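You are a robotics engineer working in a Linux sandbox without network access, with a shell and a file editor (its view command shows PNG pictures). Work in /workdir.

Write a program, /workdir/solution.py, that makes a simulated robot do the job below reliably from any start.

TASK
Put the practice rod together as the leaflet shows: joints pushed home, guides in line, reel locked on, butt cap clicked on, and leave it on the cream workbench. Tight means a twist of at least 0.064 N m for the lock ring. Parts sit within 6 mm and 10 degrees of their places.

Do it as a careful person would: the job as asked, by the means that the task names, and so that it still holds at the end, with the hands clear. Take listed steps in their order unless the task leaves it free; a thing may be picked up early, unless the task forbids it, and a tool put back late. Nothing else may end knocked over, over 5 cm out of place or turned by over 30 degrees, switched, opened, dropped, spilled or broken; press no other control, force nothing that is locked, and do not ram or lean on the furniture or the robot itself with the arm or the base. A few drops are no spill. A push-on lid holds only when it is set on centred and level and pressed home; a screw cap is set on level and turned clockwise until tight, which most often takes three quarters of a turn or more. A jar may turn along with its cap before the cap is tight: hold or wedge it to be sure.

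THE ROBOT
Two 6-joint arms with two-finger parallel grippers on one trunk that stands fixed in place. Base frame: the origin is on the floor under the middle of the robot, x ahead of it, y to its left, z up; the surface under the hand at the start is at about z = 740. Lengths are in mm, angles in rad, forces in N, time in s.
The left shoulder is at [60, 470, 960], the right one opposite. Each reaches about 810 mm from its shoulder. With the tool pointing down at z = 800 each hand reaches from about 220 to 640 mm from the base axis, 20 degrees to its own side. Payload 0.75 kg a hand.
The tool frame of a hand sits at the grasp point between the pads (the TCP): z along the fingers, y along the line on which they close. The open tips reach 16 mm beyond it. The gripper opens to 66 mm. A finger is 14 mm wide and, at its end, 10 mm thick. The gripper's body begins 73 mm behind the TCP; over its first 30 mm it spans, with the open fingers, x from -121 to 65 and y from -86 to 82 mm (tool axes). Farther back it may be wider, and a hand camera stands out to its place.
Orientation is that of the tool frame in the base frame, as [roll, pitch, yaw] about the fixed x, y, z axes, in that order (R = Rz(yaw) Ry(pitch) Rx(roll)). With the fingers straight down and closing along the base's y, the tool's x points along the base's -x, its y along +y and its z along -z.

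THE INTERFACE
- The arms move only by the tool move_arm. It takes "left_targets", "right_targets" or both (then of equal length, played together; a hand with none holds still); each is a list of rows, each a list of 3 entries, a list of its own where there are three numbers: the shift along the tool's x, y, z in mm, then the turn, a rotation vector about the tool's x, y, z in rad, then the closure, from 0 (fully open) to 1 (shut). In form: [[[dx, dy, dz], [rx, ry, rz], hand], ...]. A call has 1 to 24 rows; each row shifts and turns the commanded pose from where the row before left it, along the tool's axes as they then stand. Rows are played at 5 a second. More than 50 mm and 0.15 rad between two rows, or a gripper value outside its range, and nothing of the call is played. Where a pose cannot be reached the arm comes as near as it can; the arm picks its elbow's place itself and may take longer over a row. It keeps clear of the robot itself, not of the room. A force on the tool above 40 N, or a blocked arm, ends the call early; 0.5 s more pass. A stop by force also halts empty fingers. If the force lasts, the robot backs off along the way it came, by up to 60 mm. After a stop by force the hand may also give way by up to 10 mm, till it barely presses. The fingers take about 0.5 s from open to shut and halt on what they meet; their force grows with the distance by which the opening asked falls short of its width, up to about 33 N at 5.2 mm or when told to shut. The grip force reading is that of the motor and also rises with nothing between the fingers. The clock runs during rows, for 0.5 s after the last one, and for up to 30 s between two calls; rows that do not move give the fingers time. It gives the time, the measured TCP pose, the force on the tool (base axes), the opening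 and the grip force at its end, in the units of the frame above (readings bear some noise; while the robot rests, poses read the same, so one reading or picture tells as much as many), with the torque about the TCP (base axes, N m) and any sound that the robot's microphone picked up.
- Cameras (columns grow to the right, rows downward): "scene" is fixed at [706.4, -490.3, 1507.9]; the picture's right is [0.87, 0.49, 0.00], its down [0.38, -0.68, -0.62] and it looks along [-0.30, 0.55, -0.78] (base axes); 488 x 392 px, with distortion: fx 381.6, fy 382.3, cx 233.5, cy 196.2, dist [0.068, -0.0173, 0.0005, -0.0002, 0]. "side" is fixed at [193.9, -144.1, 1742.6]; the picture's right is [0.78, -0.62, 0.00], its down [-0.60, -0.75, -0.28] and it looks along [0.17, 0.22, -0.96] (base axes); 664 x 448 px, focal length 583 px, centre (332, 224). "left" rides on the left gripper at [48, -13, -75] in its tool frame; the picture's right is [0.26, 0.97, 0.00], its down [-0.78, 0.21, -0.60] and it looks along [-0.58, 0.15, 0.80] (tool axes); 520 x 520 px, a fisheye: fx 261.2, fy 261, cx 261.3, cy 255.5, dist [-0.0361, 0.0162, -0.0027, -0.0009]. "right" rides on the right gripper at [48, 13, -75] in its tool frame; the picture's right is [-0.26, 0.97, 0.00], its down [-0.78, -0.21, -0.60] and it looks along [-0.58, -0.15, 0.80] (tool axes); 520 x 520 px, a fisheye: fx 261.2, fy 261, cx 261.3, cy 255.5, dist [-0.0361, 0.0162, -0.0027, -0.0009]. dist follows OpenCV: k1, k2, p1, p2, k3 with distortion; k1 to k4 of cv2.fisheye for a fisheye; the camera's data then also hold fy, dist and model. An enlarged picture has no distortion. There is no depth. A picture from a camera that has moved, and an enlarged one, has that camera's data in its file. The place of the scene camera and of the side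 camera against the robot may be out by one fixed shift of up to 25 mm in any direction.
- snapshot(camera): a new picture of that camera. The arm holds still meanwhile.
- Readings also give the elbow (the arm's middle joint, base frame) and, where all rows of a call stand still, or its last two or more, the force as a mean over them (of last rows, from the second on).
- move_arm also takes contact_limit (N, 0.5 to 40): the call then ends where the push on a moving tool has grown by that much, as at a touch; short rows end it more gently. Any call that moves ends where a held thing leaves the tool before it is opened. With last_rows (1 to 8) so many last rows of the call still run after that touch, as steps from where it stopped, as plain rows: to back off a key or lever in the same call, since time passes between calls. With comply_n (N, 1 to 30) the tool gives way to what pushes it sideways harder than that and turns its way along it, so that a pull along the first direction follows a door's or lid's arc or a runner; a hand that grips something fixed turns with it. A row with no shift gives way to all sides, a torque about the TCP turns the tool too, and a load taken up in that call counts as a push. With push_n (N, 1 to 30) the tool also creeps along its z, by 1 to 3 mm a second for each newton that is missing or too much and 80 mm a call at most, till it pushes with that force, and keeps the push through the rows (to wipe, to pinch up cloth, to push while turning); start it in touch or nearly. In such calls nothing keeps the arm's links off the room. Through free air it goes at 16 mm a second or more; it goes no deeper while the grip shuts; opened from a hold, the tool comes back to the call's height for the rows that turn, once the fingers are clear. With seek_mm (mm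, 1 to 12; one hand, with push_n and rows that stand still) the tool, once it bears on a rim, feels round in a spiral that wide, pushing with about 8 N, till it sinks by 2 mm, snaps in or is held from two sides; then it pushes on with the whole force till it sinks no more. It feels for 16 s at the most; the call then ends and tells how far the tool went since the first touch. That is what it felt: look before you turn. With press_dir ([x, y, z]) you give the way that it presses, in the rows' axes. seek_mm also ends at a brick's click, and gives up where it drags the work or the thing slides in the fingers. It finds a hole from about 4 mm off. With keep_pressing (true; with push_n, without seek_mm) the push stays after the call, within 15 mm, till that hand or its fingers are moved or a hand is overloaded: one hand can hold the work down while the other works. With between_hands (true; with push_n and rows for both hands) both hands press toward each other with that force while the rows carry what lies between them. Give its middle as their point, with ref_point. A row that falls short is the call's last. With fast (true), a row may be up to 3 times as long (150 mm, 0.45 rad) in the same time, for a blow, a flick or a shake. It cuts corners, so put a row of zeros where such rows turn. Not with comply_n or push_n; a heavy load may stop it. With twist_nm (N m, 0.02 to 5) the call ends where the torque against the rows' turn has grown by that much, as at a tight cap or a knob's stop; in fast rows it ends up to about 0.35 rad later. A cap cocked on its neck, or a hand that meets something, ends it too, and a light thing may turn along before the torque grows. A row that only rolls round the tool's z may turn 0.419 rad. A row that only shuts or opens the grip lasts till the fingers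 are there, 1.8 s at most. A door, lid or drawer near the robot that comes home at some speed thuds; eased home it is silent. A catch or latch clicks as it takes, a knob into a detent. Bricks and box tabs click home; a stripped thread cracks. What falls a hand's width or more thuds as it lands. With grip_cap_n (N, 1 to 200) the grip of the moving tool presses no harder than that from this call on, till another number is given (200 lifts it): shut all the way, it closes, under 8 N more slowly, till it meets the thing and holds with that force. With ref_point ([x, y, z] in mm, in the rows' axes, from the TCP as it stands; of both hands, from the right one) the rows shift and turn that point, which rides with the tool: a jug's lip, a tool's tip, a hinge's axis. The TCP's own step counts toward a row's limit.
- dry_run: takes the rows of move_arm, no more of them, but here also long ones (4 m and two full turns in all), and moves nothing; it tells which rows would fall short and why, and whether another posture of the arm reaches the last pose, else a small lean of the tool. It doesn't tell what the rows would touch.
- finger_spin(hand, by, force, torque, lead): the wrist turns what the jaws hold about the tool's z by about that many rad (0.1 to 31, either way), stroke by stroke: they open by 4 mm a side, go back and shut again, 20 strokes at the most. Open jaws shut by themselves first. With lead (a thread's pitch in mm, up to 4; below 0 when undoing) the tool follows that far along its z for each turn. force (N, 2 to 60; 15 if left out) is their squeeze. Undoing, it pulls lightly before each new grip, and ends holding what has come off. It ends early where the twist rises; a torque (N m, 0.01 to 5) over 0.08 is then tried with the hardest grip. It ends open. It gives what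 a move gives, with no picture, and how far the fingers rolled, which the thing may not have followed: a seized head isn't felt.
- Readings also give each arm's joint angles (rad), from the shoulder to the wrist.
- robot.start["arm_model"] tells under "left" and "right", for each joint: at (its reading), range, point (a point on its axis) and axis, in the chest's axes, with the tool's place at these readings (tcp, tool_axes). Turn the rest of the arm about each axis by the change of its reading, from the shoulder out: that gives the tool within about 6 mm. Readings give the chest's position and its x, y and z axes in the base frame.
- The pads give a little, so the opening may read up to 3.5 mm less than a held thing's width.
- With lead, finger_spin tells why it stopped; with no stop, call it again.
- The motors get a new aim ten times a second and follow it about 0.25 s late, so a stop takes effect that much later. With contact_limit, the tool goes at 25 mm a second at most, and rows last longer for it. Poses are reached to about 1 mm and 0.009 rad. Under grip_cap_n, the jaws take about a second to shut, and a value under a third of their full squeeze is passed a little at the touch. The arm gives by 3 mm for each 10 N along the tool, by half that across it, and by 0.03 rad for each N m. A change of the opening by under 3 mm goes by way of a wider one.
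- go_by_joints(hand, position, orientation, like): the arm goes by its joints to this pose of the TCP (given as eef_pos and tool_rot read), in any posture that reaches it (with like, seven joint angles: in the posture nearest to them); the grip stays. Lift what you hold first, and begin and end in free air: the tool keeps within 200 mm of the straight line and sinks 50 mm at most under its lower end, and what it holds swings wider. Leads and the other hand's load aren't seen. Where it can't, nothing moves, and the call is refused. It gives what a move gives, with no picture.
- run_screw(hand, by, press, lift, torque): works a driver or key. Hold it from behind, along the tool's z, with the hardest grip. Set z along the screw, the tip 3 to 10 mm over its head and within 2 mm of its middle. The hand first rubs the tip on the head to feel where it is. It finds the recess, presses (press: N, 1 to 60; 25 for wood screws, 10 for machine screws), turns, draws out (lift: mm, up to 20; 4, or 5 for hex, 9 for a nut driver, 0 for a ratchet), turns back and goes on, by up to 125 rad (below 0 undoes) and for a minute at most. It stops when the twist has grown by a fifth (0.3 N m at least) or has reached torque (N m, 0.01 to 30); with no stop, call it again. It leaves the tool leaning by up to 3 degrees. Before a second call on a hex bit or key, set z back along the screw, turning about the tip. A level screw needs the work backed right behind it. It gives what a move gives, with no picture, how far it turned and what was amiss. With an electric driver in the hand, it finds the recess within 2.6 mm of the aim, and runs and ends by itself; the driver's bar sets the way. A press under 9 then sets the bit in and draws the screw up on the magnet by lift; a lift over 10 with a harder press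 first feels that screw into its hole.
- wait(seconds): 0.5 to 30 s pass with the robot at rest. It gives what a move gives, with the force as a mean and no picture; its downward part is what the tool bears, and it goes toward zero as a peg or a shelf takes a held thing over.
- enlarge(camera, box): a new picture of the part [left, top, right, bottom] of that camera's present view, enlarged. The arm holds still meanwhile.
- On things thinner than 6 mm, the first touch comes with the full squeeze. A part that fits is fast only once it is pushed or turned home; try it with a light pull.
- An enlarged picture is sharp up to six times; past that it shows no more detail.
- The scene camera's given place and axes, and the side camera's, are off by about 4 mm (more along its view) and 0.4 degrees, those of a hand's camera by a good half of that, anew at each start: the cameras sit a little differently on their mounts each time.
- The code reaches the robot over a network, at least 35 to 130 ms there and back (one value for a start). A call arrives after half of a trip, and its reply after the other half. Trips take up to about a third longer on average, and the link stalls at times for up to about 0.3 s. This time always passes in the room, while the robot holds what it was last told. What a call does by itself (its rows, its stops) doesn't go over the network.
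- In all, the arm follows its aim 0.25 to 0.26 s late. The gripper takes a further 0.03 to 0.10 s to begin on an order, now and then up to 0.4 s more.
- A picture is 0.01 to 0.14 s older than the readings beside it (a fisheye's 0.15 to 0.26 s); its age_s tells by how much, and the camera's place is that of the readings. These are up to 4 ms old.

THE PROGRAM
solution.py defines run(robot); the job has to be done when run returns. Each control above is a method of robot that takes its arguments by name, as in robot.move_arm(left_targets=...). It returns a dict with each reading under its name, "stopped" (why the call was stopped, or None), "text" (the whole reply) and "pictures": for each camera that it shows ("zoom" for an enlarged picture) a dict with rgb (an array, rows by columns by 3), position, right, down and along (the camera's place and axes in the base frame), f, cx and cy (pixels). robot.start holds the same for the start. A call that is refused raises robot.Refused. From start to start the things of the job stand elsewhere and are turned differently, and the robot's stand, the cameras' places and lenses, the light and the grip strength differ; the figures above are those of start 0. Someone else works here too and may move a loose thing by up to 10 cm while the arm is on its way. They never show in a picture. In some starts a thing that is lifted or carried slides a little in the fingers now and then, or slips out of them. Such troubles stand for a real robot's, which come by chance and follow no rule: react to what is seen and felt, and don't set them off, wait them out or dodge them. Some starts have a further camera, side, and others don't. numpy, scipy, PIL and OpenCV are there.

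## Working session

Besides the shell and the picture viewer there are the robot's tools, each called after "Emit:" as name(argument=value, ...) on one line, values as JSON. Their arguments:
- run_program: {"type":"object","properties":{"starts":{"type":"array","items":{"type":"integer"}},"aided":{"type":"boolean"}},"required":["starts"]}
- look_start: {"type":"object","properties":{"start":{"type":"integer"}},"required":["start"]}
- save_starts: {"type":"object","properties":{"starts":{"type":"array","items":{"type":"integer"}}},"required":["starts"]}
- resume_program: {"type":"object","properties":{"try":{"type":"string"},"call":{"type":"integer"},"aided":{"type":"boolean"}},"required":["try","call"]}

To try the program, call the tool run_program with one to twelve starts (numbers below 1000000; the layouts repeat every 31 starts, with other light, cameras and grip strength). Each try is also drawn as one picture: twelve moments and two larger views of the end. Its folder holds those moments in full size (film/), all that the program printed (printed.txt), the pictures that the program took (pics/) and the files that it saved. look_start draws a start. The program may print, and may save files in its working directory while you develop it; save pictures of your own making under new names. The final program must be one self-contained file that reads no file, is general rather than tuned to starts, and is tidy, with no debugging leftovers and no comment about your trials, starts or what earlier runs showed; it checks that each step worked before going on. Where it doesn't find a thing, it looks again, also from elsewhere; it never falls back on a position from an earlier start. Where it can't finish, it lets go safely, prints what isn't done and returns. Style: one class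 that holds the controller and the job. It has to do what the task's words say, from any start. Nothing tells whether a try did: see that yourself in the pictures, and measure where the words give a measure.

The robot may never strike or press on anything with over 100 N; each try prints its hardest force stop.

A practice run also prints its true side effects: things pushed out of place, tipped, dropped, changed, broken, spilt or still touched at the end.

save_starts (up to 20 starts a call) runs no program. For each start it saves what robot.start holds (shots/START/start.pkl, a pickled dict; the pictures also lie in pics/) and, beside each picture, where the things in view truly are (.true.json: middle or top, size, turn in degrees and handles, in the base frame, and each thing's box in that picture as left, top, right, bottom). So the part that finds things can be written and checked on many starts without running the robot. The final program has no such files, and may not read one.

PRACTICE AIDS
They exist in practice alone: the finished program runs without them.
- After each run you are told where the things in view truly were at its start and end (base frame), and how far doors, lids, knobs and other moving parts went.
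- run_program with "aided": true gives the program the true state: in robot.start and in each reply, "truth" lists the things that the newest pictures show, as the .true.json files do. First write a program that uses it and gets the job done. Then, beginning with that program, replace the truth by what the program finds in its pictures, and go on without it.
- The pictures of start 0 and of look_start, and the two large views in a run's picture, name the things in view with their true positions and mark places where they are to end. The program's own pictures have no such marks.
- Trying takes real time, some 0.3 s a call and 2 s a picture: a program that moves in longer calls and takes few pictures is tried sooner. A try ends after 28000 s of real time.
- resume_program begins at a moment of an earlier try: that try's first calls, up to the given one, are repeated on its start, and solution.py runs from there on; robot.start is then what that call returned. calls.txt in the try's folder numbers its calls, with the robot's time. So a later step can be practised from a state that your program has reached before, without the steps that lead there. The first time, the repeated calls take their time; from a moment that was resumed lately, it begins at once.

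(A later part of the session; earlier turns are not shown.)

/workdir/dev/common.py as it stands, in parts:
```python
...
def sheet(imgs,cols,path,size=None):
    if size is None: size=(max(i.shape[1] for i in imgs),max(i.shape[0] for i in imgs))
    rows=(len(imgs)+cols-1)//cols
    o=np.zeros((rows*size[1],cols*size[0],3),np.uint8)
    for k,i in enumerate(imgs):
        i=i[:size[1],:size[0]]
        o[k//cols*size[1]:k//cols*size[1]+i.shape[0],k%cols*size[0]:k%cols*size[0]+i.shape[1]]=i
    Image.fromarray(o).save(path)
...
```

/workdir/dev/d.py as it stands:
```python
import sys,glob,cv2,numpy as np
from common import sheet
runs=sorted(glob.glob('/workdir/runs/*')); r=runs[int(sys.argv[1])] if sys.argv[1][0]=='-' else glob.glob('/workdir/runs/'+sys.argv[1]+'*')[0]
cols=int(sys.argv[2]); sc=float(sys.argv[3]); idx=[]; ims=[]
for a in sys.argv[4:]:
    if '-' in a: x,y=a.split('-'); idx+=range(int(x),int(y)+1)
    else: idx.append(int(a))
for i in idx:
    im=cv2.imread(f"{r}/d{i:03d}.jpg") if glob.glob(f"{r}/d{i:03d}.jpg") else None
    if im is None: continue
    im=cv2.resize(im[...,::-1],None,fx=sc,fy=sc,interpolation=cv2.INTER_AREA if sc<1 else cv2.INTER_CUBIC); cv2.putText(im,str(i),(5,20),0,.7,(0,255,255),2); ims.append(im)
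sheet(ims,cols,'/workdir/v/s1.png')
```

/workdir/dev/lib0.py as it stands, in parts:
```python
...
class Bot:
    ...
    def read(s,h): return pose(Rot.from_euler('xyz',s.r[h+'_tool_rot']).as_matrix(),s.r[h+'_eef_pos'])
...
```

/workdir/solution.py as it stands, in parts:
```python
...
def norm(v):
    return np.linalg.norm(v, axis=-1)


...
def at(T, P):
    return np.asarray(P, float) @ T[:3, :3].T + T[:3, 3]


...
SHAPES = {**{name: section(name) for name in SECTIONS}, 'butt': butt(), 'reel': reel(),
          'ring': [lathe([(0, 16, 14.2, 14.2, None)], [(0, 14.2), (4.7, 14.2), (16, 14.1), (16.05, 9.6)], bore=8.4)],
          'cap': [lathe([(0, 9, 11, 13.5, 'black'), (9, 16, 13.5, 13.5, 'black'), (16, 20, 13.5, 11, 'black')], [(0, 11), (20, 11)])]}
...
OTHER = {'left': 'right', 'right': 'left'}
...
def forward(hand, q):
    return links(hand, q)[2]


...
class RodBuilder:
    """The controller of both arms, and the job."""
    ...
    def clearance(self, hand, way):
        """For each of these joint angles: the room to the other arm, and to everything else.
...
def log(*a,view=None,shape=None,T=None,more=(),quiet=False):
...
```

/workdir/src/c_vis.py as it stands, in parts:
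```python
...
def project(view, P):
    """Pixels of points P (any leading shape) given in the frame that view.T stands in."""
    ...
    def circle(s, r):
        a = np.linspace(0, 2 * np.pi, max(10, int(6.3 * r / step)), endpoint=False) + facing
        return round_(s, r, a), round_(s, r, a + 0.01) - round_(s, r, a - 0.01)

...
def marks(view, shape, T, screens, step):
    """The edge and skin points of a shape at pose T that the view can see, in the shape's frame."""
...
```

View /workdir/v/s1.png

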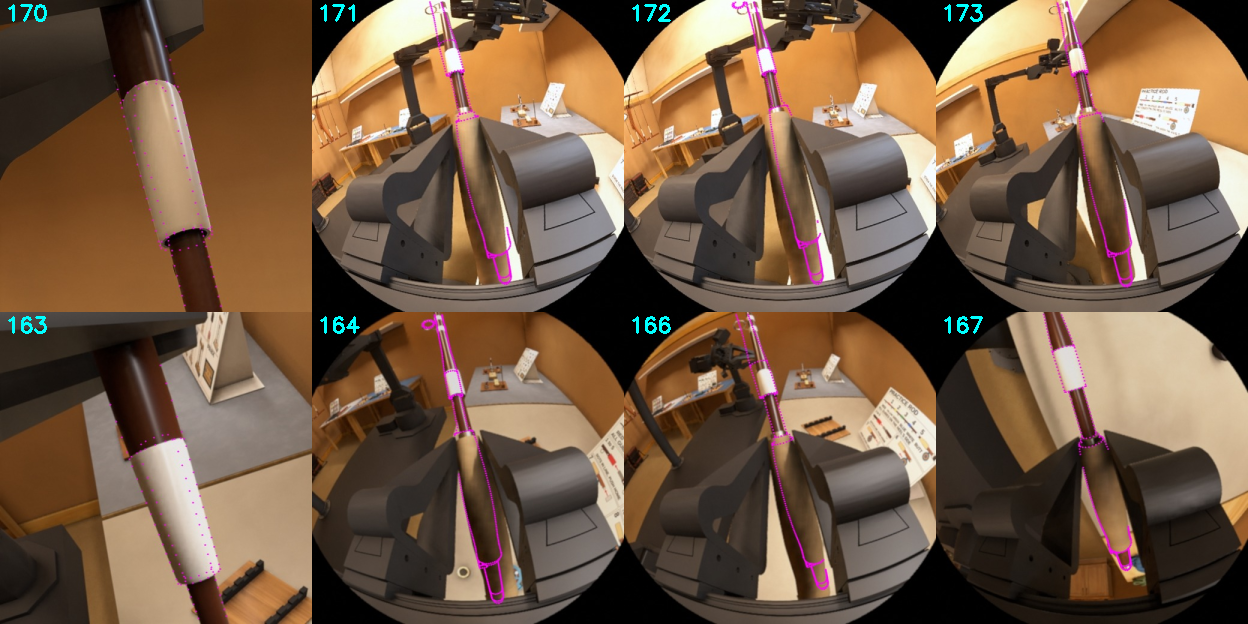

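```bash
cd /workdir/dev; cat > /tmp/t.py <<'E'
import pickle,sys,glob,re,time
exec(open('/workdir/solution.py').read())
class B: pass
def load(run,i):
    d=pickle.load(open(f'/workdir/runs/{run}/d{i:03d}.pkl','rb')); return d
for r in sorted(glob.glob('/workdir/runs/047*')):
    L=open(r+'/log.txt').read().split('\n')
    k=[i for i,l in enumerate(L) if 'DONE butt' in l][0]
    a=[l for l in L[:k] if 'hold right butt' in l][-1]; b=[l for l in L[k:] if 'hold right butt' in l][0]
    o=[]
    for l in (a,b):
        d=load(r.split('/')[-1],int(re.search(r'\[(\d+)\]',l).group(1)))
        x=d['fitT'][:3,0]; T=d['tools']['right']
        o+=['lean',round(np.degrees(np.arccos(-x[2]))),'about pad',round(np.degrees(np.arcsin(np.cross(x,Z)@T[:3,1]))),'dirz',l.split('dir [')[1].split(']')[0].split()[-1],'m',l.split()[5],'|']
    f=[l for l in L[:k] if 'pushed right' in l][-1]
    print(r[-8:],*o,f.split('F ')[1])
E
python3 /tmp/t.py; sed -n '/^def fit/,/^def rightly/p' ../src/c_vis.py;  sed -n '/^def hunt/,/^def polish/p' ../src/c_vis.py; grep -n "def make_view" -A8 ../src/c_vis.py
```

```text
start105 lean 11 about pad 7 dirz -0.32 m 0.94 | lean 10 about pad 4 dirz -0.27 m 0.94 | [5.9, 14.1, -11.1] w 17.90 32.80  
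start110 lean 4 about pad 2 dirz -0.36 m 0.94 | lean 6 about pad 3 dirz -0.31 m 0.92 | [0.1, 1.5, -11.8] w 17.70 27.10  
start112 lean 18 about pad 5 dirz -0.17 m 0.93 | lean 7 about pad -6 dirz -0.23 m 0.98 | [2.7, 15.5, -8.5] w 17.80 25.50  
start113 lean 13 about pad -11 dirz -0.29 m 1.07 | lean 8 about pad -7 dirz -0.33 m 0.43 | [-2.6, -4.2, -8.7] w 18.00 32.90  
start117 lean 9 about pad -4 dirz -0.35 m 1.03 | lean 2 about pad 0 dirz -0.32 m 1.02 | [2.3, -0.3, -11.3] w 17.60 22.30  
_start89 lean 17 about pad 13 dirz -0.19 m 0.92 | lean 6 about pad 0 dirz -0.21 m 0.83 | [-0.6, -5.6, -12.8] w 16.40 22.60  
_start94 lean 24 about pad -23 dirz -0.33 m 1.03 | lean 2 about pad 0 dirz -0.32 m 1.04 | [1.3, -3.4, -9.9] w 17.50 29.50  
_start99 lean 21 about pad -21 dirz 0.09 m 0.98 | lean 39 about pad -39 dirz -0.48 m 0.36 | [-10.9, -12.1, -10.4] w 16.90 21.90  
def fit(view, shape, T, frame, spread, screens=(), step=2.0, widths=(1,), enough=0.78):
    """Moves a shape from pose T, which is in doubt by `spread` in `frame`, till it lies on its image.

    The doubt is widened by each of the `widths` in turn, till a fit has merit enough.
    """
    expected, tried = max(14, 0.6 * marks(view, shape, T, screens, step)[0][:, 6].sum()), []
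    for wider, tint in product(widths, (1, 0)):
        motions = nudger(frame, np.multiply(spread, wider))
        sightings = [(view, shape, lambda z: motions(z) @ T, screens)]
        for z in [hunt(sightings, step, tint)] + [np.zeros(6)] * (not tried):
            found = polish(sightings, z, step)[1][0]
            found.merit = (found.edges + 0.2 * found.colour) * min(1, found.count / expected) - 0.01 * wider
            tried.append(found)
        if best_fit(tried).merit > enough + 0.15 * tint:
            break
    return best_fit(tried)


def best_fit(fits):
    return max(fits, key=lambda found: found.merit)


def rightly_coloured(view, name, T, screens):
def hunt(sightings, step, tint):
    """A random search on blurred edges and, by the weight `tint`, colours, which a like background can lead astray.

    A sighting holds a view, a shape, its poses as a function of the numbers sought, and what may screen it.
    """
    z, root, dice = np.zeros(6), np.eye(6), np.random.default_rng(0)
    for turn in range(12):
        trials = np.vstack([z, z + dice.standard_normal((800 if turn < 2 else 250, 6)) @ root.T])
        score = -0.002 * (trials ** 2).sum(1)
        if turn % 3 == 0:
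            seen = [marks(view, shape, poses(z[None])[0], screens, 2 * step) for view, shape, poses, screens in sightings]
        for (view, _, poses, _), (edges, skin) in zip(sightings, seen):
            if len(edges):
                M = poses(trials)
                P = edges[::4, :3] @ M[:60, :3, :3].transpose(0, 2, 1) + M[:60, None, :3, 3]
                blur = int(2 ** np.clip(np.round(np.log2(0.3 * np.sqrt(project(view, P).var(0).mean()) + 1e-3)), 0, 4))
                lines, colour = likeness(view, edges, skin, M[0], M, blur)
                score += (np.sqrt(blur) * lines + tint * colour) / len(sightings)
        best = trials[np.argsort(-score)[:20]]
        z = best.mean(0)
        root = np.linalg.cholesky(0.8 * np.cov(best.T) + 0.2 * root @ root.T + 1e-9 * np.eye(6))
    return z


def polish(sightings, z, step, slacks=(1.2, 1.0, 0.8, 0.6, 0.5, 0.4, 0.4)):
40:def make_view(pic, T=None):
41-    if T is None:
42-        u, _, vt = np.linalg.svd(np.column_stack([pic['right'], pic['down'], pic['along']]))
43-        T = pose(u @ vt, pic['position'])
44-    return Bag(rgb=np.asarray(pic['rgb'], np.float32), T=T, model=pic.get('model'), dist=pic.get('dist'),
45-               f=np.array([pic['f'], pic.get('fy', pic['f'])]), c=np.array([pic['cx'], pic['cy']]), maps={})
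46-
47-
48-def in_view(view, uv, margin=3):
```

```bash
cd /workdir/dev; cat > /tmp/t.py <<'E'
import pickle,sys,glob,re,time
exec(open('/workdir/solution.py').read())
for f in sorted(glob.glob('/workdir/runs/047*/noway*'))[:4]:
    d,(hand,end)=pickle.load(open(f,'rb')); b=RodBuilder.__new__(RodBuilder); b.__dict__.update(d)
    print(f[-28:],hand,'start',b.plan[hand],'end',end,'other',b.plan[OTHER[hand]],vars(b.room)); print(b.clearance(hand,(b.plan[hand],end)))
    for q in (b.plan[hand],end):
        T=forward(hand,q); print(' tool',T[:3,3],'z',T[:3,2],'rod', (T@b.held[hand].H)[:3,0] if b.held[hand] else None)
E
python3 /tmp/t.py;  awk '$1>900 && $1<935' ../runs/047_start105/log.txt | cut -c1-170
```

```text
s/047_start105/noway_461.pkl left start [-1.38  0.44  1.1   1.46  1.3  -1.35] end [-0.49  0.8   1.04  1.82 -1.56 -1.11] other [ 1.15  0.56  1.78  0.63 -1.25  2.51] {'edge': np.float64(280.0), 'back': np.float64(669.0020273295562), 'left': 640, 'right': -580}
[[ 18.56 107.75]
 [ 28.33 153.8 ]]
 tool [ 347.94  -21.73 1194.81] z [ 0.99 -0.09 -0.1 ] rod None
 tool [438.33  46.56 997.57] z [-0.51 -0.82 -0.24] rod None
s/047_start113/noway_458.pkl right start [-0.24  0.06  2.69 -1.31 -1.69 -2.79] end [0.14 0.49 1.63 0.4  0.99 1.34] other [ 1.28 -0.39  1.9   0.    1.64 -0.02] {'edge': np.float64(327.5), 'back': np.float64(723.7751087138257), 'left': 640, 'right': -580}
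[[711.8   15.39]
 [269.5   26.61]]
 tool [ 330. -340. 1020.] z [0.42 0.88 0.21] rod [-0.01 -0.09 -1.  ]
 tool [ 507.95 -341.11  851.35] z [ 0.02  0.33 -0.94] rod [ 0.14 -0.99 -0.03]
s/047_start113/noway_463.pkl right start [-0.24  0.06  2.69 -1.31 -1.69 -2.79] end [0.14 0.48 1.65 0.4  0.98 1.35] other [ 1.28 -0.39  1.9   0.    1.64 -0.02] {'edge': np.float64(327.5), 'back': np.float64(723.7751087138257), 'left': 640, 'right': -580}
[[711.22  15.39]
 [273.63  25.13]]
 tool [ 330. -340. 1020.] z [0.42 0.88 0.21] rod [-0.01 -0.09 -1.  ]
 tool [ 505.36 -340.66  851.35] z [ 0.02  0.33 -0.94] rod [ 0.14 -0.99 -0.03]
s/047_start113/noway_468.pkl right start [-0.24  0.06  2.69 -1.31 -1.69 -2.79] end [0.17 0.48 1.65 0.4  0.97 1.38] other [ 1.28 -0.39  1.9   0.    1.64 -0.02] {'edge': np.float64(327.5), 'back': np.float64(723.7751087138257), 'left': 640, 'right': -580}
[[711.22  15.39]
 [277.08  12.37]]
 tool [ 330. -340. 1020.] z [0.42 0.88 0.21] rod [-0.01 -0.09 -1.  ]
 tool [ 503.57 -328.46  851.35] z [ 0.02  0.33 -0.94] rod [ 0.13 -0.99 -0.03]
 904.7  DONE butt 459
 904.7  OVER left butt 135.00 315.00
 904.7  stage 1.75 [-0.05  0.12  0.55  0.51  0.66 -0.06 -0.21] [-0.5   0.83  1.03  1.79 -1.59 -1.11] [ 1.15  0.56  1.78  0.63 -1.25  2.51]
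 904.7  travel right 2 [ 39. 105.  34.  49.]
 910.6     residual right [-0.45  0.04 -1.93 -0.44  0.23  0.14]
 910.6 [184] hold right butt 0.94 0.25 272 at [68.57  1.17  2.44] off [-0.73 -0.32  2.59] dir [-0.96  0.01 -0.27] g 161.34 w 17.90
 910.6  NO WAY [ 18.56 107.75  28.33 153.8 ]
 910.6  SETBACK 1 there is no free way for the left hand travel < hand_over < step < attempt
 910.6 [185] hold right butt 0.93 0.26 271 at [68.5   1.1   2.53] off [-0.72 -0.34  2.64] dir [-0.96  0.01 -0.26] g 163.75 w 17.90
 910.6  OVER left butt 135.00 315.00
 910.6  stage 2.03 [-0.55  0.01  0.82  0.26  0.4  -0.06 -0.43] [-0.53  0.68  1.23  1.78 -1.5  -1.15] [ 1.22  0.47  1.82  0.81 -1.24  2.45]
 910.6  travel left 2 [ 18. 108.  84.  72.]
```

```bash
cd /workdir; python3 - <<'E'
import re
L=open('/workdir/runs/047_start99/log.txt').read().split('\n')
o=[]
for l in L:
    m=re.search(r'  reel \[(.*?)\] toe \[(.*?)\]',l)
    if m:
        g=list(map(float,m.group(1).split())); t=list(map(float,m.group(2).split()))
        if t[0]<5.5: o.append('%.1f/%.1f/%.1f(%.0f,%.0f,%.0f)'%(*t,*g[3:]))
    elif 'REEL BLOCKED' in l or 'SOUND' in l and o: print(l[:7],len(o),*o[:2],o[-1] if o else '',l[8:20]); o=[]
    elif 'SETBACK' in l or ' hold ' in l and 900<float(l[:6])<3030 or 'OVER' in l and float(l[:6])>900: print(l[:150])
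E
ls runs/047_start99/d*.jpg | wc -l
```

```text
 770.5  SETBACK 1 the butt part has slipped in the right hand check_hold < hand_over < step < attempt
 905.4 [177] hold left butt 0.91 0.40 318 at [138.36  -0.37  -0.2 ] off [-0.11  0.1   0.39] dir [ 0.96 -0.01  0.27] g -46.83 w 23.70
 934.1 [181] hold right reel 0.95 0.56 388 at [-0.03  2.24 43.29] off [ 0.61  0.02 -1.75] dir [-0.  1. -0.] g 90.51 w 61.10
 939.9 [182] hold left butt 0.90 0.32 319 at [138.39  -0.26  -0.18] off [-0.08  0.06  0.3 ] dir [ 0.96 -0.    0.27] g -45.00 w 23.70
 952.9 [183] hold right reel 0.73 0.17 383 at [ 0.01  2.5  43.29] off [ 0.6  -0.01 -1.5 ] dir [-0.01  1.   -0.  ] g 90.61 w 61.10
1060.6  6 4.2/1.8/0.3(0,-0,-0) 4.2/1.4/0.3(0,-1,-0) 3.9/-0.3/0.2(-0,-2,0) REEL BLOCKED
1136.5  5 4.1/3.4/0.3(0,-1,-0) 3.9/2.6/0.2(0,-1,0) 3.9/0.2/0.1(0,-3,1) REEL BLOCKED
1230.5  6 3.9/1.6/0.3(0,-1,1) 3.9/0.9/0.2(0,-1,1) 3.8/-0.9/0.2(-0,-3,1) REEL BLOCKED
1309.4  5 3.8/2.4/0.1(0,-0,1) 4.0/2.2/0.2(1,-1,1) 3.8/-0.6/0.3(1,-2,1) REEL BLOCKED
1460.5  9 4.9/1.8/2.6(0,0,-1) 3.6/-0.0/0.2(-0,0,0) 4.2/-1.0/0.2(-0,-3,1) REEL BLOCKED
1524.2  6 5.5/0.5/0.8(-1,-2,-0) 3.7/3.7/0.0(0,-0,1) 3.9/0.8/0.2(1,-2,1) REEL BLOCKED
1534.1  SETBACK 2 the reel does not click under the hood fit_reel < step < attempt
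1546.3 [302] hold left butt 0.94 0.36 305 at [138.9    0.51   0.48] off [ 0.12 -0.03 -0.69] dir [ 0.99 -0.    0.17] g -44.41 w 23.70
1546.3 [303] hold right reel 0.76 0.10 389 at [ 0.09  2.51 43.53] off [ 0.84  0.01 -1.49] dir [-0.13  0.99 -0.01] g 90.24 w 60.40
1554.0 [304] hold left butt 0.97 0.36 304 at [138.85   0.24   0.35] off [ 0.07  0.06 -0.41] dir [ 0.99 -0.    0.17] g -42.24 w 23.70
1556.7 [305] hold right reel 0.72 0.12 381 at [ 0.16  2.6  43.42] off [ 0.74 -0.06 -1.39] dir [-0.13  0.99  0.  ] g 90.49 w 60.40
1679.9  9 4.1/3.4/1.7(0,0,-0) 3.1/1.5/-0.1(0,-0,-0) 4.0/1.8/0.2(3,-4,-0) REEL BLOCKED
1773.9  8 3.8/2.5/0.2(0,-1,1) 3.7/2.2/0.2(0,-1,1) 3.6/1.1/0.3(-0,-3,1) REEL BLOCKED
1870.0  8 3.5/1.3/0.2(1,-1,1) 3.6/0.7/0.3(0,-1,1) 3.5/0.7/0.2(-1,-4,2) REEL BLOCKED
1964.9  8 3.3/2.7/0.1(1,-0,1) 3.3/2.1/0.1(1,-0,2) 3.7/0.2/0.1(1,-3,1) REEL BLOCKED
2051.5  8 3.5/0.1/0.2(1,-0,1) 3.7/-0.4/0.1(-0,-1,1) 3.5/-0.7/0.2(-0,-3,2) REEL BLOCKED
2130.7  8 2.9/2.5/-0.0(-0,-0,1) 3.7/2.4/-0.1(-0,-1,1) 3.5/2.6/0.1(-0,-3,1) REEL BLOCKED
2134.1  SETBACK 3 the reel does not click under the hood fit_reel < step < attempt
2146.8 [436] hold left butt 0.96 0.37 293 at [139.73   0.64   0.74] off [ 0.08  0.02 -0.97] dir [1.   0.   0.08] g -42.08 w 23.70
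2146.8 [437] hold right reel 0.79 0.10 389 at [ 0.08  2.35 43.69] off [ 0.94  0.09 -1.68] dir [-0.18  0.98  0.  ] g 88.31 w 60.50
2155.3 [438] hold left butt 0.92 0.39 295 at [139.7    0.35   0.44] off [ 0.05  0.04 -0.56] dir [1.   0.   0.09] g -42.04 w 23.70
2158.1 [439] hold right reel 0.79 0.09 388 at [ 0.18  2.58 43.34] off [ 0.64 -0.05 -1.43] dir [-0.19  0.98  0.01] g 89.13 w 60.50
2268.0  8 3.5/2.7/0.3(-0,0,1) 3.6/2.2/0.3(0,0,1) 3.5/1.1/0.2(-1,-3,1) REEL BLOCKED
2366.6  8 3.6/2.9/0.2(-0,-1,1) 3.6/2.5/0.1(-0,-1,1) 3.4/2.2/0.0(-1,-3,1) REEL BLOCKED
2458.1  8 3.5/2.3/0.2(0,-0,1) 3.6/1.7/0.1(0,-1,1) 3.6/-0.9/0.1(-0,-4,2) REEL BLOCKED
2594.9  8 3.6/1.5/0.3(0,-0,0) 3.6/1.1/0.3(0,-1,1) 3.5/1.8/0.6(0,-3,-0) REEL BLOCKED
2685.1  8 3.4/0.6/0.2(-1,-1,1) 3.7/0.3/0.2(-1,-1,1) 3.8/-0.7/0.5(-1,-4,1) REEL BLOCKED
2793.9  8 3.2/3.7/-0.1(-1,-1,0) 3.7/3.6/0.1(-0,-2,1) 3.5/2.5/0.5(-0,-3,0) REEL BLOCKED
2797.1  SETBACK 4 the reel does not click under the hood fit_reel < step < attempt
2808.1 [582] hold left butt 0.92 0.40 291 at [140.38   0.74   0.82] off [ 0.03  0.01 -1.1 ] dir [1.   0.   0.03] g -42.78 w 23.70
2808.1 [583] hold right reel 0.78 0.09 398 at [-0.43  1.62 40.79] off [-2.09  0.09 -2.25] dir [-0.17  0.99  0.01] g 86.46 w 60.50
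2832.6 [584] hold right reel 0.94 0.36 398 at [-0.38  1.88 40.66] off [-2.19  0.02 -2.  ] dir [-0.17  0.98  0.01] g 86.79 w 60.50
2836.3 [585] hold right reel 0.91 0.36 398 at [-0.38  1.84 40.68] off [-2.18  0.02 -2.03] dir [-0.17  0.98  0.01] g 86.67 w 60.50
2844.5 [586] hold right reel 0.93 0.38 398 at [-0.38  1.81 40.7 ] off [-2.16  0.02 -2.07] dir [-0.17  0.98  0.01] g 86.58 w 60.50
2848.9  OVER right butt 80.00 90.00
2854.6 [588] hold left butt 0.94 0.39 291 at [140.37   0.69   0.79] off [ 0.02  0.02 -1.05] dir [1.   0.   0.02] g -42.31 w 23.70
2871.2 [591] hold right butt 0.90 0.37 277 at [81.01 -1.33 -0.29] off [ 0.08 -0.26 -1.33] dir [-1.    0.01 -0.06] g 90.93 w 20.40
2871.2  OVER left butt 136.01 315.00
2876.1 [592] hold right butt 0.92 0.47 277 at [80.93 -1.43 -0.33] off [ 0.08 -0.31 -1.43] dir [-1.    0.01 -0.06] g 90.65 w 20.40
2889.4 [595] hold left butt 0.92 0.39 319 at [138.47  -0.48  -0.51] off [-0.19 -0.03  0.68] dir [ 0.96 -0.01  0.27] g -45.83 w 24.10
2911.9 [599] hold right reel 0.92 0.39 389 at [ 0.04  4.17 40.6 ] off [-2.1  -0.06  0.16] dir [-0.01  1.    0.  ] g 90.35 w 61.00
2916.1 [600] hold left butt 0.98 0.48 317 at [138.63  -0.03  -0.13] off [-0.03 -0.07  0.11] dir [ 0.97 -0.    0.26] g -45.09 w 24.10
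2929.7 [601] hold right reel 0.72 0.02 387 at [ 0.08  5.5  43.15] off [ 0.48 -0.03  1.49] dir [-0.13  0.99  0.01] g 89.06 w 60.40
3021.8  7 3.1/1.7/-0.3(-1,-1,-0) 3.8/2.7/-0.3(-1,-2,0) 3.8/2.1/0.0(-1,-4,1) SOUND snap [
3277.8  OVER right butt 80.00 90.00
682
```

```bash
cd /workdir/dev; python3 d.py 047_start99 3 0.8 194 195 204 205 220 221; awk '$1>2920 && $1<3026' ../runs/047_start99/log.txt | grep -E " reel " | cut -c1-120
```

```text
2929.7 [601] hold right reel 0.72 0.02 387 at [ 0.08  5.5  43.15] off [ 0.48 -0.03  1.49] dir [-0.13  0.99  0.01] g 89.0
2933.7     reel [19.29 -3.26  9.12  0.53  0.93  0.74] toe [19.29 -3.67  9.62]
2941.9     reel [12.6   2.19  0.14  0.41  0.07  0.04] toe [12.6   2.17  0.18]
2949.7     reel [ 9.87  3.48 -0.13  1.12  0.23  0.97] toe [ 9.87  2.95 -0.01]
2957.8     reel [10.37  1.74  1.08 -1.12 -0.49 -0.32] toe [10.37  1.91  0.81]
2965.4     reel [ 3.11  1.54  0.18 -1.49 -0.95 -0.38] toe [ 3.11  1.74 -0.34]
2973.2     reel [ 3.82  2.74  0.58 -1.45 -1.72  0.04] toe [ 3.83  2.71 -0.35]
2982.2     reel [ 3.65  3.47  0.82 -0.83 -1.57  0.21] toe [ 3.66  3.35 -0.03]
2990.5     reel [ 3.71  3.32  0.97 -0.98 -2.    0.24] toe [ 3.73  3.18 -0.12]
2998.5     reel [ 3.89  3.16  1.22 -1.11 -2.43  0.48] toe [ 3.92  2.88 -0.1 ]
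3006.2     reel [ 3.74  3.21  1.54 -1.15 -3.36  0.93] toe [ 3.8   2.69 -0.28]
3014.5     reel [ 3.75  2.85  1.93 -0.79 -3.5   1.35] toe [3.82 2.11 0.03]
3025.7  DONE reel 1235
```

View /workdir/v/s1.png

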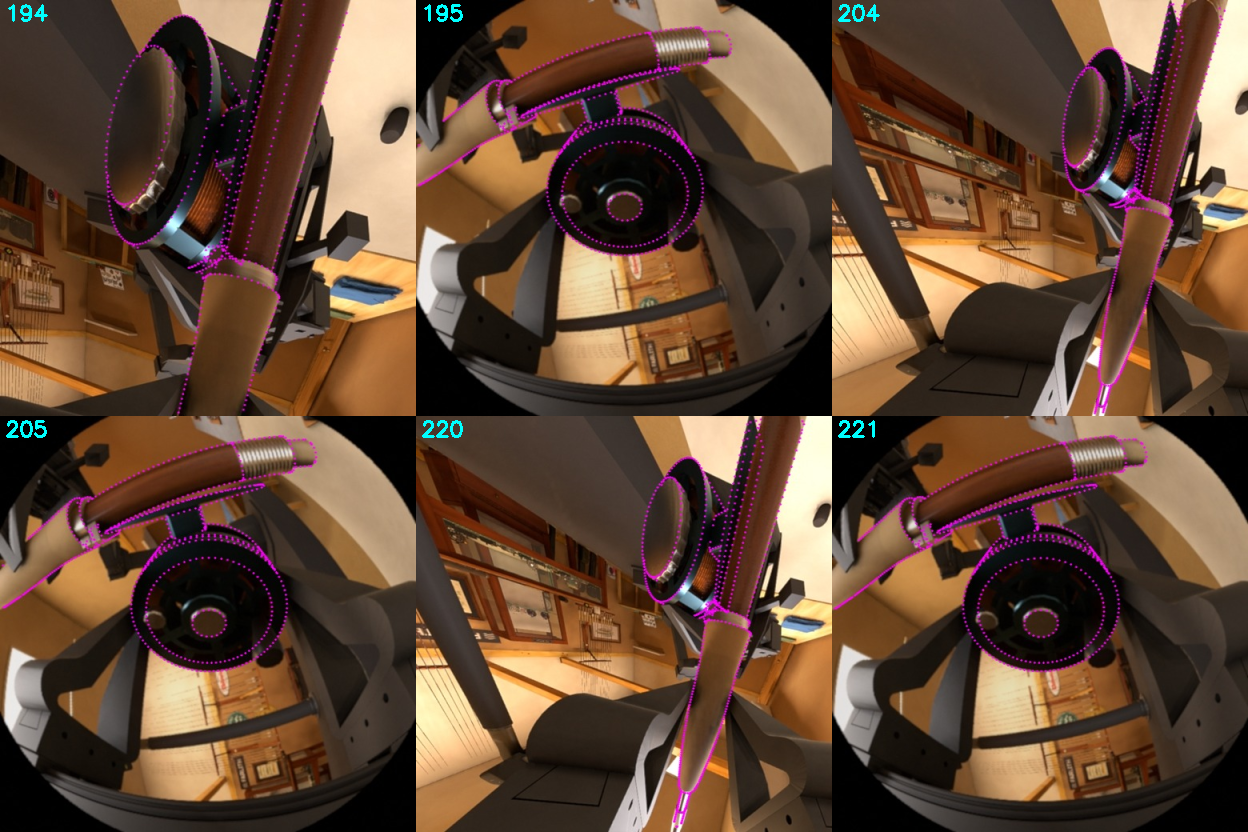

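```bash
cd /workdir/dev; sed -n '/^def marks/,/^def hunt/p' ../src/c_vis.py | head -90;  sed -n '/^def polish/,/^def fit/p' ../src/c_vis.py; cat > /tmp/t.py <<'E'
import pickle,sys,glob,re,time
exec(open('/workdir/solution.py').read())
from common import sheet
ims=[]
for r in sorted(glob.glob('/workdir/runs/047*')+glob.glob('/workdir/runs/046*')):
    if '113' in r: continue
    L=open(r+'/log.txt').read().split('\n')
    k=[i for i,l in enumerate(L) if 'hold right reel' in l]
    kk=[i for i,l in enumerate(L) if 'DONE reel' in l][0]
    i=int(re.search(r'\[(\d+)\]',L[[j for j in k if j<kk][-1]]).group(1))
    if '99' in r: i=183
    for eye,j in (('l',i+5),('r',i+6)):
        d=pickle.load(open(f'{r}/d{j:03d}.pkl','rb')); v=Bag(**d)
        T=d['fitT'] if eye=='l' else d['more'][0]
        u=project(v,at(T,[[187,0,6]]))[0]; hw=max(8,norm(project(v,at(T,[[187,0,20]]))[0]-u)*1.3)
        M=np.array([[150/hw,0,150-u[0]*150/hw],[0,150/hw,150-u[1]*150/hw]])
        im=cv2.warpAffine(d['rgb'],M,(300,300),flags=cv2.INTER_CUBIC)
        v.rgb=v.rgb.astype(np.float32); v.maps={}
        e,_=marks(v,SHAPES['butt'],T,[],1.)
        for p in project(v,at(T,e[:,:3])): cv2.circle(im,tuple(int(x) for x in M@[*p,1]),1,(255,0,255),-1)
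        cv2.putText(im,r[-3:]+eye,(5,20),0,.7,(0,255,255),2); ims.append(im)
sheet(ims,4,'/workdir/v/s1.png')
E
python3 /tmp/t.py 2>&1 | tail -3 || true; PYTHONPATH=. python3 /tmp/t.py
```

```text
def marks(view, shape, T, screens, step):
    """The edge and skin points of a shape at pose T that the view can see, in the shape's frame."""
    eye = at(inv(T), view.T[:3, 3])
    edges, skin = [], []
    for solid in shape:
        e, k = solid_marks(solid, eye, step)
        edges += [np.column_stack([P, unit(D) * np.ones_like(P), np.full(len(P), w)]) for P, D, w in e]
        skin += [np.column_stack([P, np.full(len(P), list(COLOURS).index(c))]) for P, c in k if c]

    def visible(rows):
        P = rows[:, :3]
        seen = in_view(view, project(view, at(T, P)))
        for place, solids in ((T, shape), *screens):
            M = inv(place) @ T
            for solid in solids:
                seen &= ~hides(solid, at(M, eye), at(M, P))
        return rows[seen]

    edges = visible(np.vstack(edges))
    ends = project(view, at(T, [edges[:, :3], edges[:, :3] + step * edges[:, 3:6]]))
    edges[:, 6] *= np.clip(norm(ends[1] - ends[0]) / 3.5, 0.05, 1)
    return edges, visible(np.vstack(skin + [np.zeros((0, 4))]))


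def edge_normals(view, edges, T):
    P = at(T, edges[:, :3])
    uv = project(view, P)
    t = unit(project(view, P + 0.1 * edges[:, 3:6] @ T[:3, :3].T) - uv)
    return uv, np.column_stack([-t[:, 1], t[:, 0]])


def likeness(view, edges, skin, T, poses, blur):
    """For each of many poses near T: how well the edges, and how well the colours, are met."""
    def pixels(rows):
        return project(view, rows[:, :3] @ poses[:, :3, :3].transpose(0, 2, 1) + poses[:, None, :3, 3])

    if not len(edges):
        return np.zeros((2, len(poses)))
    n = edge_normals(view, edges, T)[1]
    doubled = np.column_stack([n[:, 0] ** 2 - n[:, 1] ** 2, 2 * n[:, 0] * n[:, 1]]) * edges[:, 6:]
    lines = (sample(layer(view, 'edge', blur), pixels(edges)) * doubled).sum((1, 2)) / edges[:, 6].sum()
    colour, total = np.zeros(len(poses)), 1e-9
    for k in np.unique(skin[:, 3]):
        rows = skin[skin[:, 3] == k]
        weight = np.sqrt(len(rows))
        colour += weight * sample(layer(view, list(COLOURS)[int(k)], blur), pixels(rows)).mean(1)
        total += weight
    return np.array([lines, colour / total])


def edge_offsets(view, uv, n, reach):
    """How far along n the nearest strong edge lies from each pixel, and how sure that is."""
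    d = np.linspace(-1.5 * reach, 1.5 * reach, 25)
    line = uv[:, None] + n[:, None] * d[:, None]
    t = n[:, None, ::-1] * [1, -1]
    slope = sum(sample(view.rgb, line + k * t + 0.7 * n[:, None]) - sample(view.rgb, line + k * t - 0.7 * n[:, None])
                for k in (-1, 0, 1))
    size = norm(slope) / 3
    peak = np.zeros_like(size, bool)
    peak[:, 1:-1] = (size[:, 1:-1] >= size[:, :-2]) & (size[:, 1:-1] > size[:, 2:])
    worth = peak * size / (size + 20) * np.exp(-0.5 * (d / reach) ** 2)
    i = np.clip(worth.argmax(1), 1, len(d) - 2)
    a, b, c = (size[np.arange(len(i)), i + k] for k in (-1, 0, 1))
    fine = np.clip((a - c) / (2 * np.minimum(a - 2 * b + c, -1e-6)), -1, 1)
    gain = np.clip(np.sqrt(90 / (sample(view.rgb, uv[None])[0].mean(1) + 8)), 1, 2)
    return d[i] + fine * (d[1] - d[0]), peak.any(1) * np.clip((gain * b - 6) / 14, 0, 1)


def nudger(frame, spread):
    """Makes motions from rows of six numbers, in units of `spread`: mm along, then degrees about, a frame's axes."""
    spread = np.array(spread, float) * [1, 1, 1, DEG, DEG, DEG]

    def motions(z):
        M = np.tile(np.eye(4), (len(z), 1, 1))
        M[:, :3, :3], M[:, :3, 3] = rot(z[:, 3:] * spread[3:]), z[:, :3] * spread[:3]
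        return frame @ M @ inv(frame)

    return motions


def hunt(sightings, step, tint):
def polish(sightings, z, step, slacks=(1.2, 1.0, 0.8, 0.6, 0.5, 0.4, 0.4)):
    """Least squares on the edges. Gives the numbers found and, for each sighting, how well it is met."""
    for turn, slack in enumerate(slacks):
        H, g, results = np.eye(len(z)), -z, []
        nearby = [poses(z + np.vstack([0 * z, 1e-3 * H])) for _, _, poses, _ in sightings]
        if turn % 3 == 0:
            seen = [marks(view, shape, M[0], screens, step) for (view, shape, _, screens), M in zip(sightings, nearby)]
        for (view, *_), M, (edges, skin) in zip(sightings, nearby, seen):
            results.append(Bag(T=M[0], edges=0.0, colour=0.0, count=edges[:, 6].sum()))
            if not len(edges):
                continue
            uv, n = edge_normals(view, edges, M[0])
            scale = view.f[0] / norm(at(M[0], edges[:, :3]) - view.T[:3, 3]).mean()
            reach = slack * max(2.5, scale)
            d, sure = edge_offsets(view, uv, n, reach)
            J = ((project(view, edges[:, :3] @ M[1:, :3, :3].transpose(0, 2, 1) + M[1:, None, :3, 3]) - uv) * n).sum(2).T
            w = edges[:, 6] * sure / (1 + (d / (0.5 * reach)) ** 2) / max(0.7, 0.25 * scale) ** 2
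            H, g = H + 1e6 * J.T @ (J * w[:, None]), g + 1e3 * J.T @ (w * d)
            results[-1].edges = (edges[:, 6] * sure * (abs(d) < 1.2 * reach)).sum() / results[-1].count
            if turn == len(slacks) - 1:
                results[-1].colour = likeness(view, edges, skin, M[0], M[:1], 1)[1, 0]
        z = z + np.linalg.solve(H, g)
    return z, results


def fit(view, shape, T, frame, spread, screens=(), step=2.0, widths=(1,), enough=0.78):
  File "/tmp/t.py", line 3, in <module>
    from common import sheet
ModuleNotFoundError: No module named 'common'Traceback (most recent call last):
  File "/tmp/t.py", line 2, in <module>
    exec(open('/workdir/solution.py').read())
    ~~~~^^^^^^^^^^^^^^^^^^^^^^^^^^^^^^^^^^^^^
  File "<string>", line 7, in <module>
ModuleNotFoundError: No module named 'cv2'
```

View /workdir/v/s1.png

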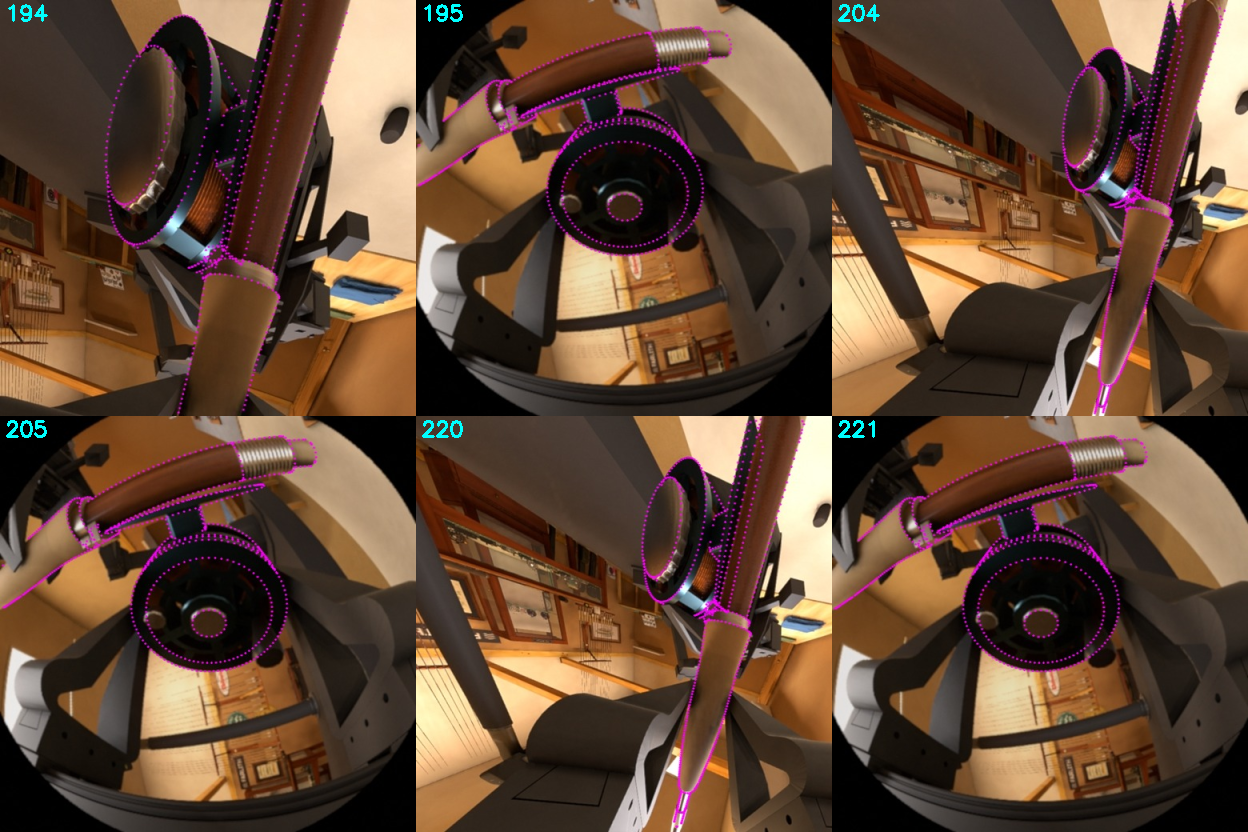

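```bash
cd /workdir; ls; wc -l src/*; cat dev/mk.sh; cat dev/dbg.py
```

```text
bak
dev
pics
runs
shots
solution.py
src
start0
v
    87 src/a_geom.py
   169 src/b_parts.py
   380 src/c_vis.py
   173 src/d_arm.py
   332 src/e_ctrl.py
   162 src/f_see.py
   372 src/g_job.py
   198 src/h_fit.py
   101 src/i_plan.py
  1974 total
#!/bin/bash
cd /workdir; cat src/[a-m]_*.py dev/dbg.py > solution.py
[ -n "$1" ] && cat $(for f in ${1//,/ }; do echo dev/$f; done) >> solution.py; python3 -c "import ast;ast.parse(open('/workdir/solution.py').read())"


import pickle, os
np.set_printoptions(precision=2,suppress=True,linewidth=200)
S6=np.array([1,1,1,1/DEG,1/DEG,1/DEG]); _N=[0]; ME=[None]
def _draw(view,shape,T,screens=(),step=2.,im=None,col=(255,0,255)):
    if im is None: im=view.rgb.astype(np.uint8).copy()
    e,k=marks(view,shape,T,screens,step)
    for u in project(view,at(T,e[:,:3])): cv2.circle(im,tuple(int(round(x*16)) for x in u),12,col,-1,cv2.LINE_AA,4)
    return im
def dump(n,o): pickle.dump(o,open(n+'.pkl','wb'))
def log(*a,view=None,shape=None,T=None,more=(),quiet=False):
    t=''
    if view is not None:
        im=view.rgb.astype(np.uint8).copy()
        for sh,TT in ([(shape,T)] if shape is not None else [])+list(more): im=_draw(view,sh,TT,ME[0].screens() if ME[0] else (),im=im)
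        _N[0]+=1; t='[%d]'%_N[0]; cv2.imwrite('d%03d.jpg'%_N[0],im[...,::-1],[1,92])
        pickle.dump(dict(rgb=view.rgb.astype(np.uint8),T=view.T,model=view.model,dist=view.dist,f=view.f,c=view.c,fitT=T,more=[m[1] for m in more],tag=a[:3],
                         tools={h:ME[0].tool(h) for h in HANDS},width=dict(ME[0].width)),open('d%03d.pkl'%_N[0],'wb'))
    if not a: return
    with open('log.txt','a') as f: print('%6.1f'%ME[0].reply['clock'],t,*[('%.2f'%x if isinstance(x,(float,np.floating)) else x) for x in a],file=f)
SLOT={'yellow':(-68,1,'R'),'blue':(-34,1,'D'),'red':(0,1,'L'),'white':(34,-1,'L'),'green':(68,-1,'R')}
def slot(n):
    v,d,g=SLOT[n]; x=X*d; left=np.cross(Z,-x); z={'L':left,'R':-left,'D':-Z}[g]
    return pose(axes_xz(x,z),[-100*d,v,0])
def restT(t): return pose(rot(Z*np.radians(t['yaw'])),[*t['centre'][:2],764])
def TR(r): return {t['name']:t for t in r['truth']}
def state(b,tag,hs=HANDS):
    r=b.reply
    for h in hs: log(tag,h,'p',b.tool(h)[:3,3],'lag',(b.aim[h]-b.joints[h])*1e3,'F',r[h+'_force'],'w',r[h+'_width'],r[h+'_grasp_force'],r['stopped'] or '',r.get('sound',''))
def overview(b,cam='side',P=(380,0,900),half=110):
    v=make_view(b.lens[cam]); u=project(v,np.array(P,float)); H,W=v.rgb.shape[:2]; hh=half*H/W
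    u=np.clip(u,[half,hh],[W-half,H-hh])
    p=b.robot.enlarge(camera=cam,box=[float(x) for x in(u[0]-half,u[1]-hh,u[0]+half,u[1]+hh)])['pictures']['zoom']; log('overview',view=make_view(p))
import base64, zlib
class Count:
    def __init__(s,r,n=0): s.r=r; s.n=n; s.start=r.start; s.Refused=r.Refused
    def __getattr__(s,k):
        f=getattr(s.r,k)
        def g(**kw):
            s.n+=1; o=f(**kw)
            with open('texts.txt','a') as t: print(s.n,k,{a:b for a,b in kw.items() if 'targets' not in a},'\n'.join(l for l in o['text'].split('\n') if not l.startswith(('left_','right_','chest','truth')))[:400].replace('\n',' | '),file=t)
            return o
        return g
def ckpt(b,name,**extra):
    d={k:v for k,v in b.__dict__.items() if k not in('robot','reply','lens')}
    d['reply0']={k:v for k,v in b.reply.items() if k not in('pictures','truth')}
    d['lens']={c:{**p,'rgb':np.zeros_like(p['rgb'])} for c,p in b.lens.items()}
    open(f'ck_{name}_{b.robot.n}.b64','w').write(base64.b64encode(zlib.compress(pickle.dumps((d,extra,b.robot.n)))).decode()); log('CKPT',name,b.robot.n)
def keep(b,name,*extra):
    d={k:v for k,v in b.__dict__.items() if k not in('robot','reply','lens')}
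    pickle.dump((d,extra),open(f'{name}_{b.robot.n}.pkl','wb'))
def begin(robot):
    if CK:
        d,extra,n=pickle.loads(zlib.decompress(base64.b64decode(CK)))
        b=RodBuilder.__new__(RodBuilder); b.__dict__.update(d); b.__dict__.setdefault('fitted',{}); b.robot=Count(robot,n); b.room.edge=b.t0['cream workbench']['top'][0]-340 if hasattr(b,'t0') and not hasattr(b.room,'edge') else b.room.edge; b.reply=b.__dict__.get('reply0',{'clock':0}); ('left_width' in robot.start) and b.note(robot.start); ME[0]=b; b.__dict__.setdefault('plan',{h:b.angles(h) for h in HANDS}); return b,Bag(**extra)
    b=RodBuilder(Count(robot)); ME[0]=b; return b,None
_W={}
def watch(b):
    r=b.reply
    for h in HANDS:
        if b.held[h] and b.closure[h]==1:
            w,f=r[h+'_width'],r[h+'_grasp_force']
            if f<14: log('TROUBLE',h,b.held[h].name,'w',w,'f',f)
    if 'heard' in r['text']: log('SOUND',r.get('heard'),[l for l in r['text'].split('\n') if 'heard' in l])
def trace(e):
    import traceback
    return ' < '.join(f'{f.name}' for f in traceback.extract_tb(e.__traceback__)[::-1][:5]) if isinstance(e,Setback) else traceback.format_exc()
def run(robot):
    import traceback
    b=RodBuilder(Count(robot)); ME[0]=b
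    try: main(b) if 'main' in globals() else b.build()
    except Exception as e:
        log('CRASH',traceback.format_exc()); print('CRASH',repr(e)[:100])
        if 'Fake' in type(robot).__name__: raise
```

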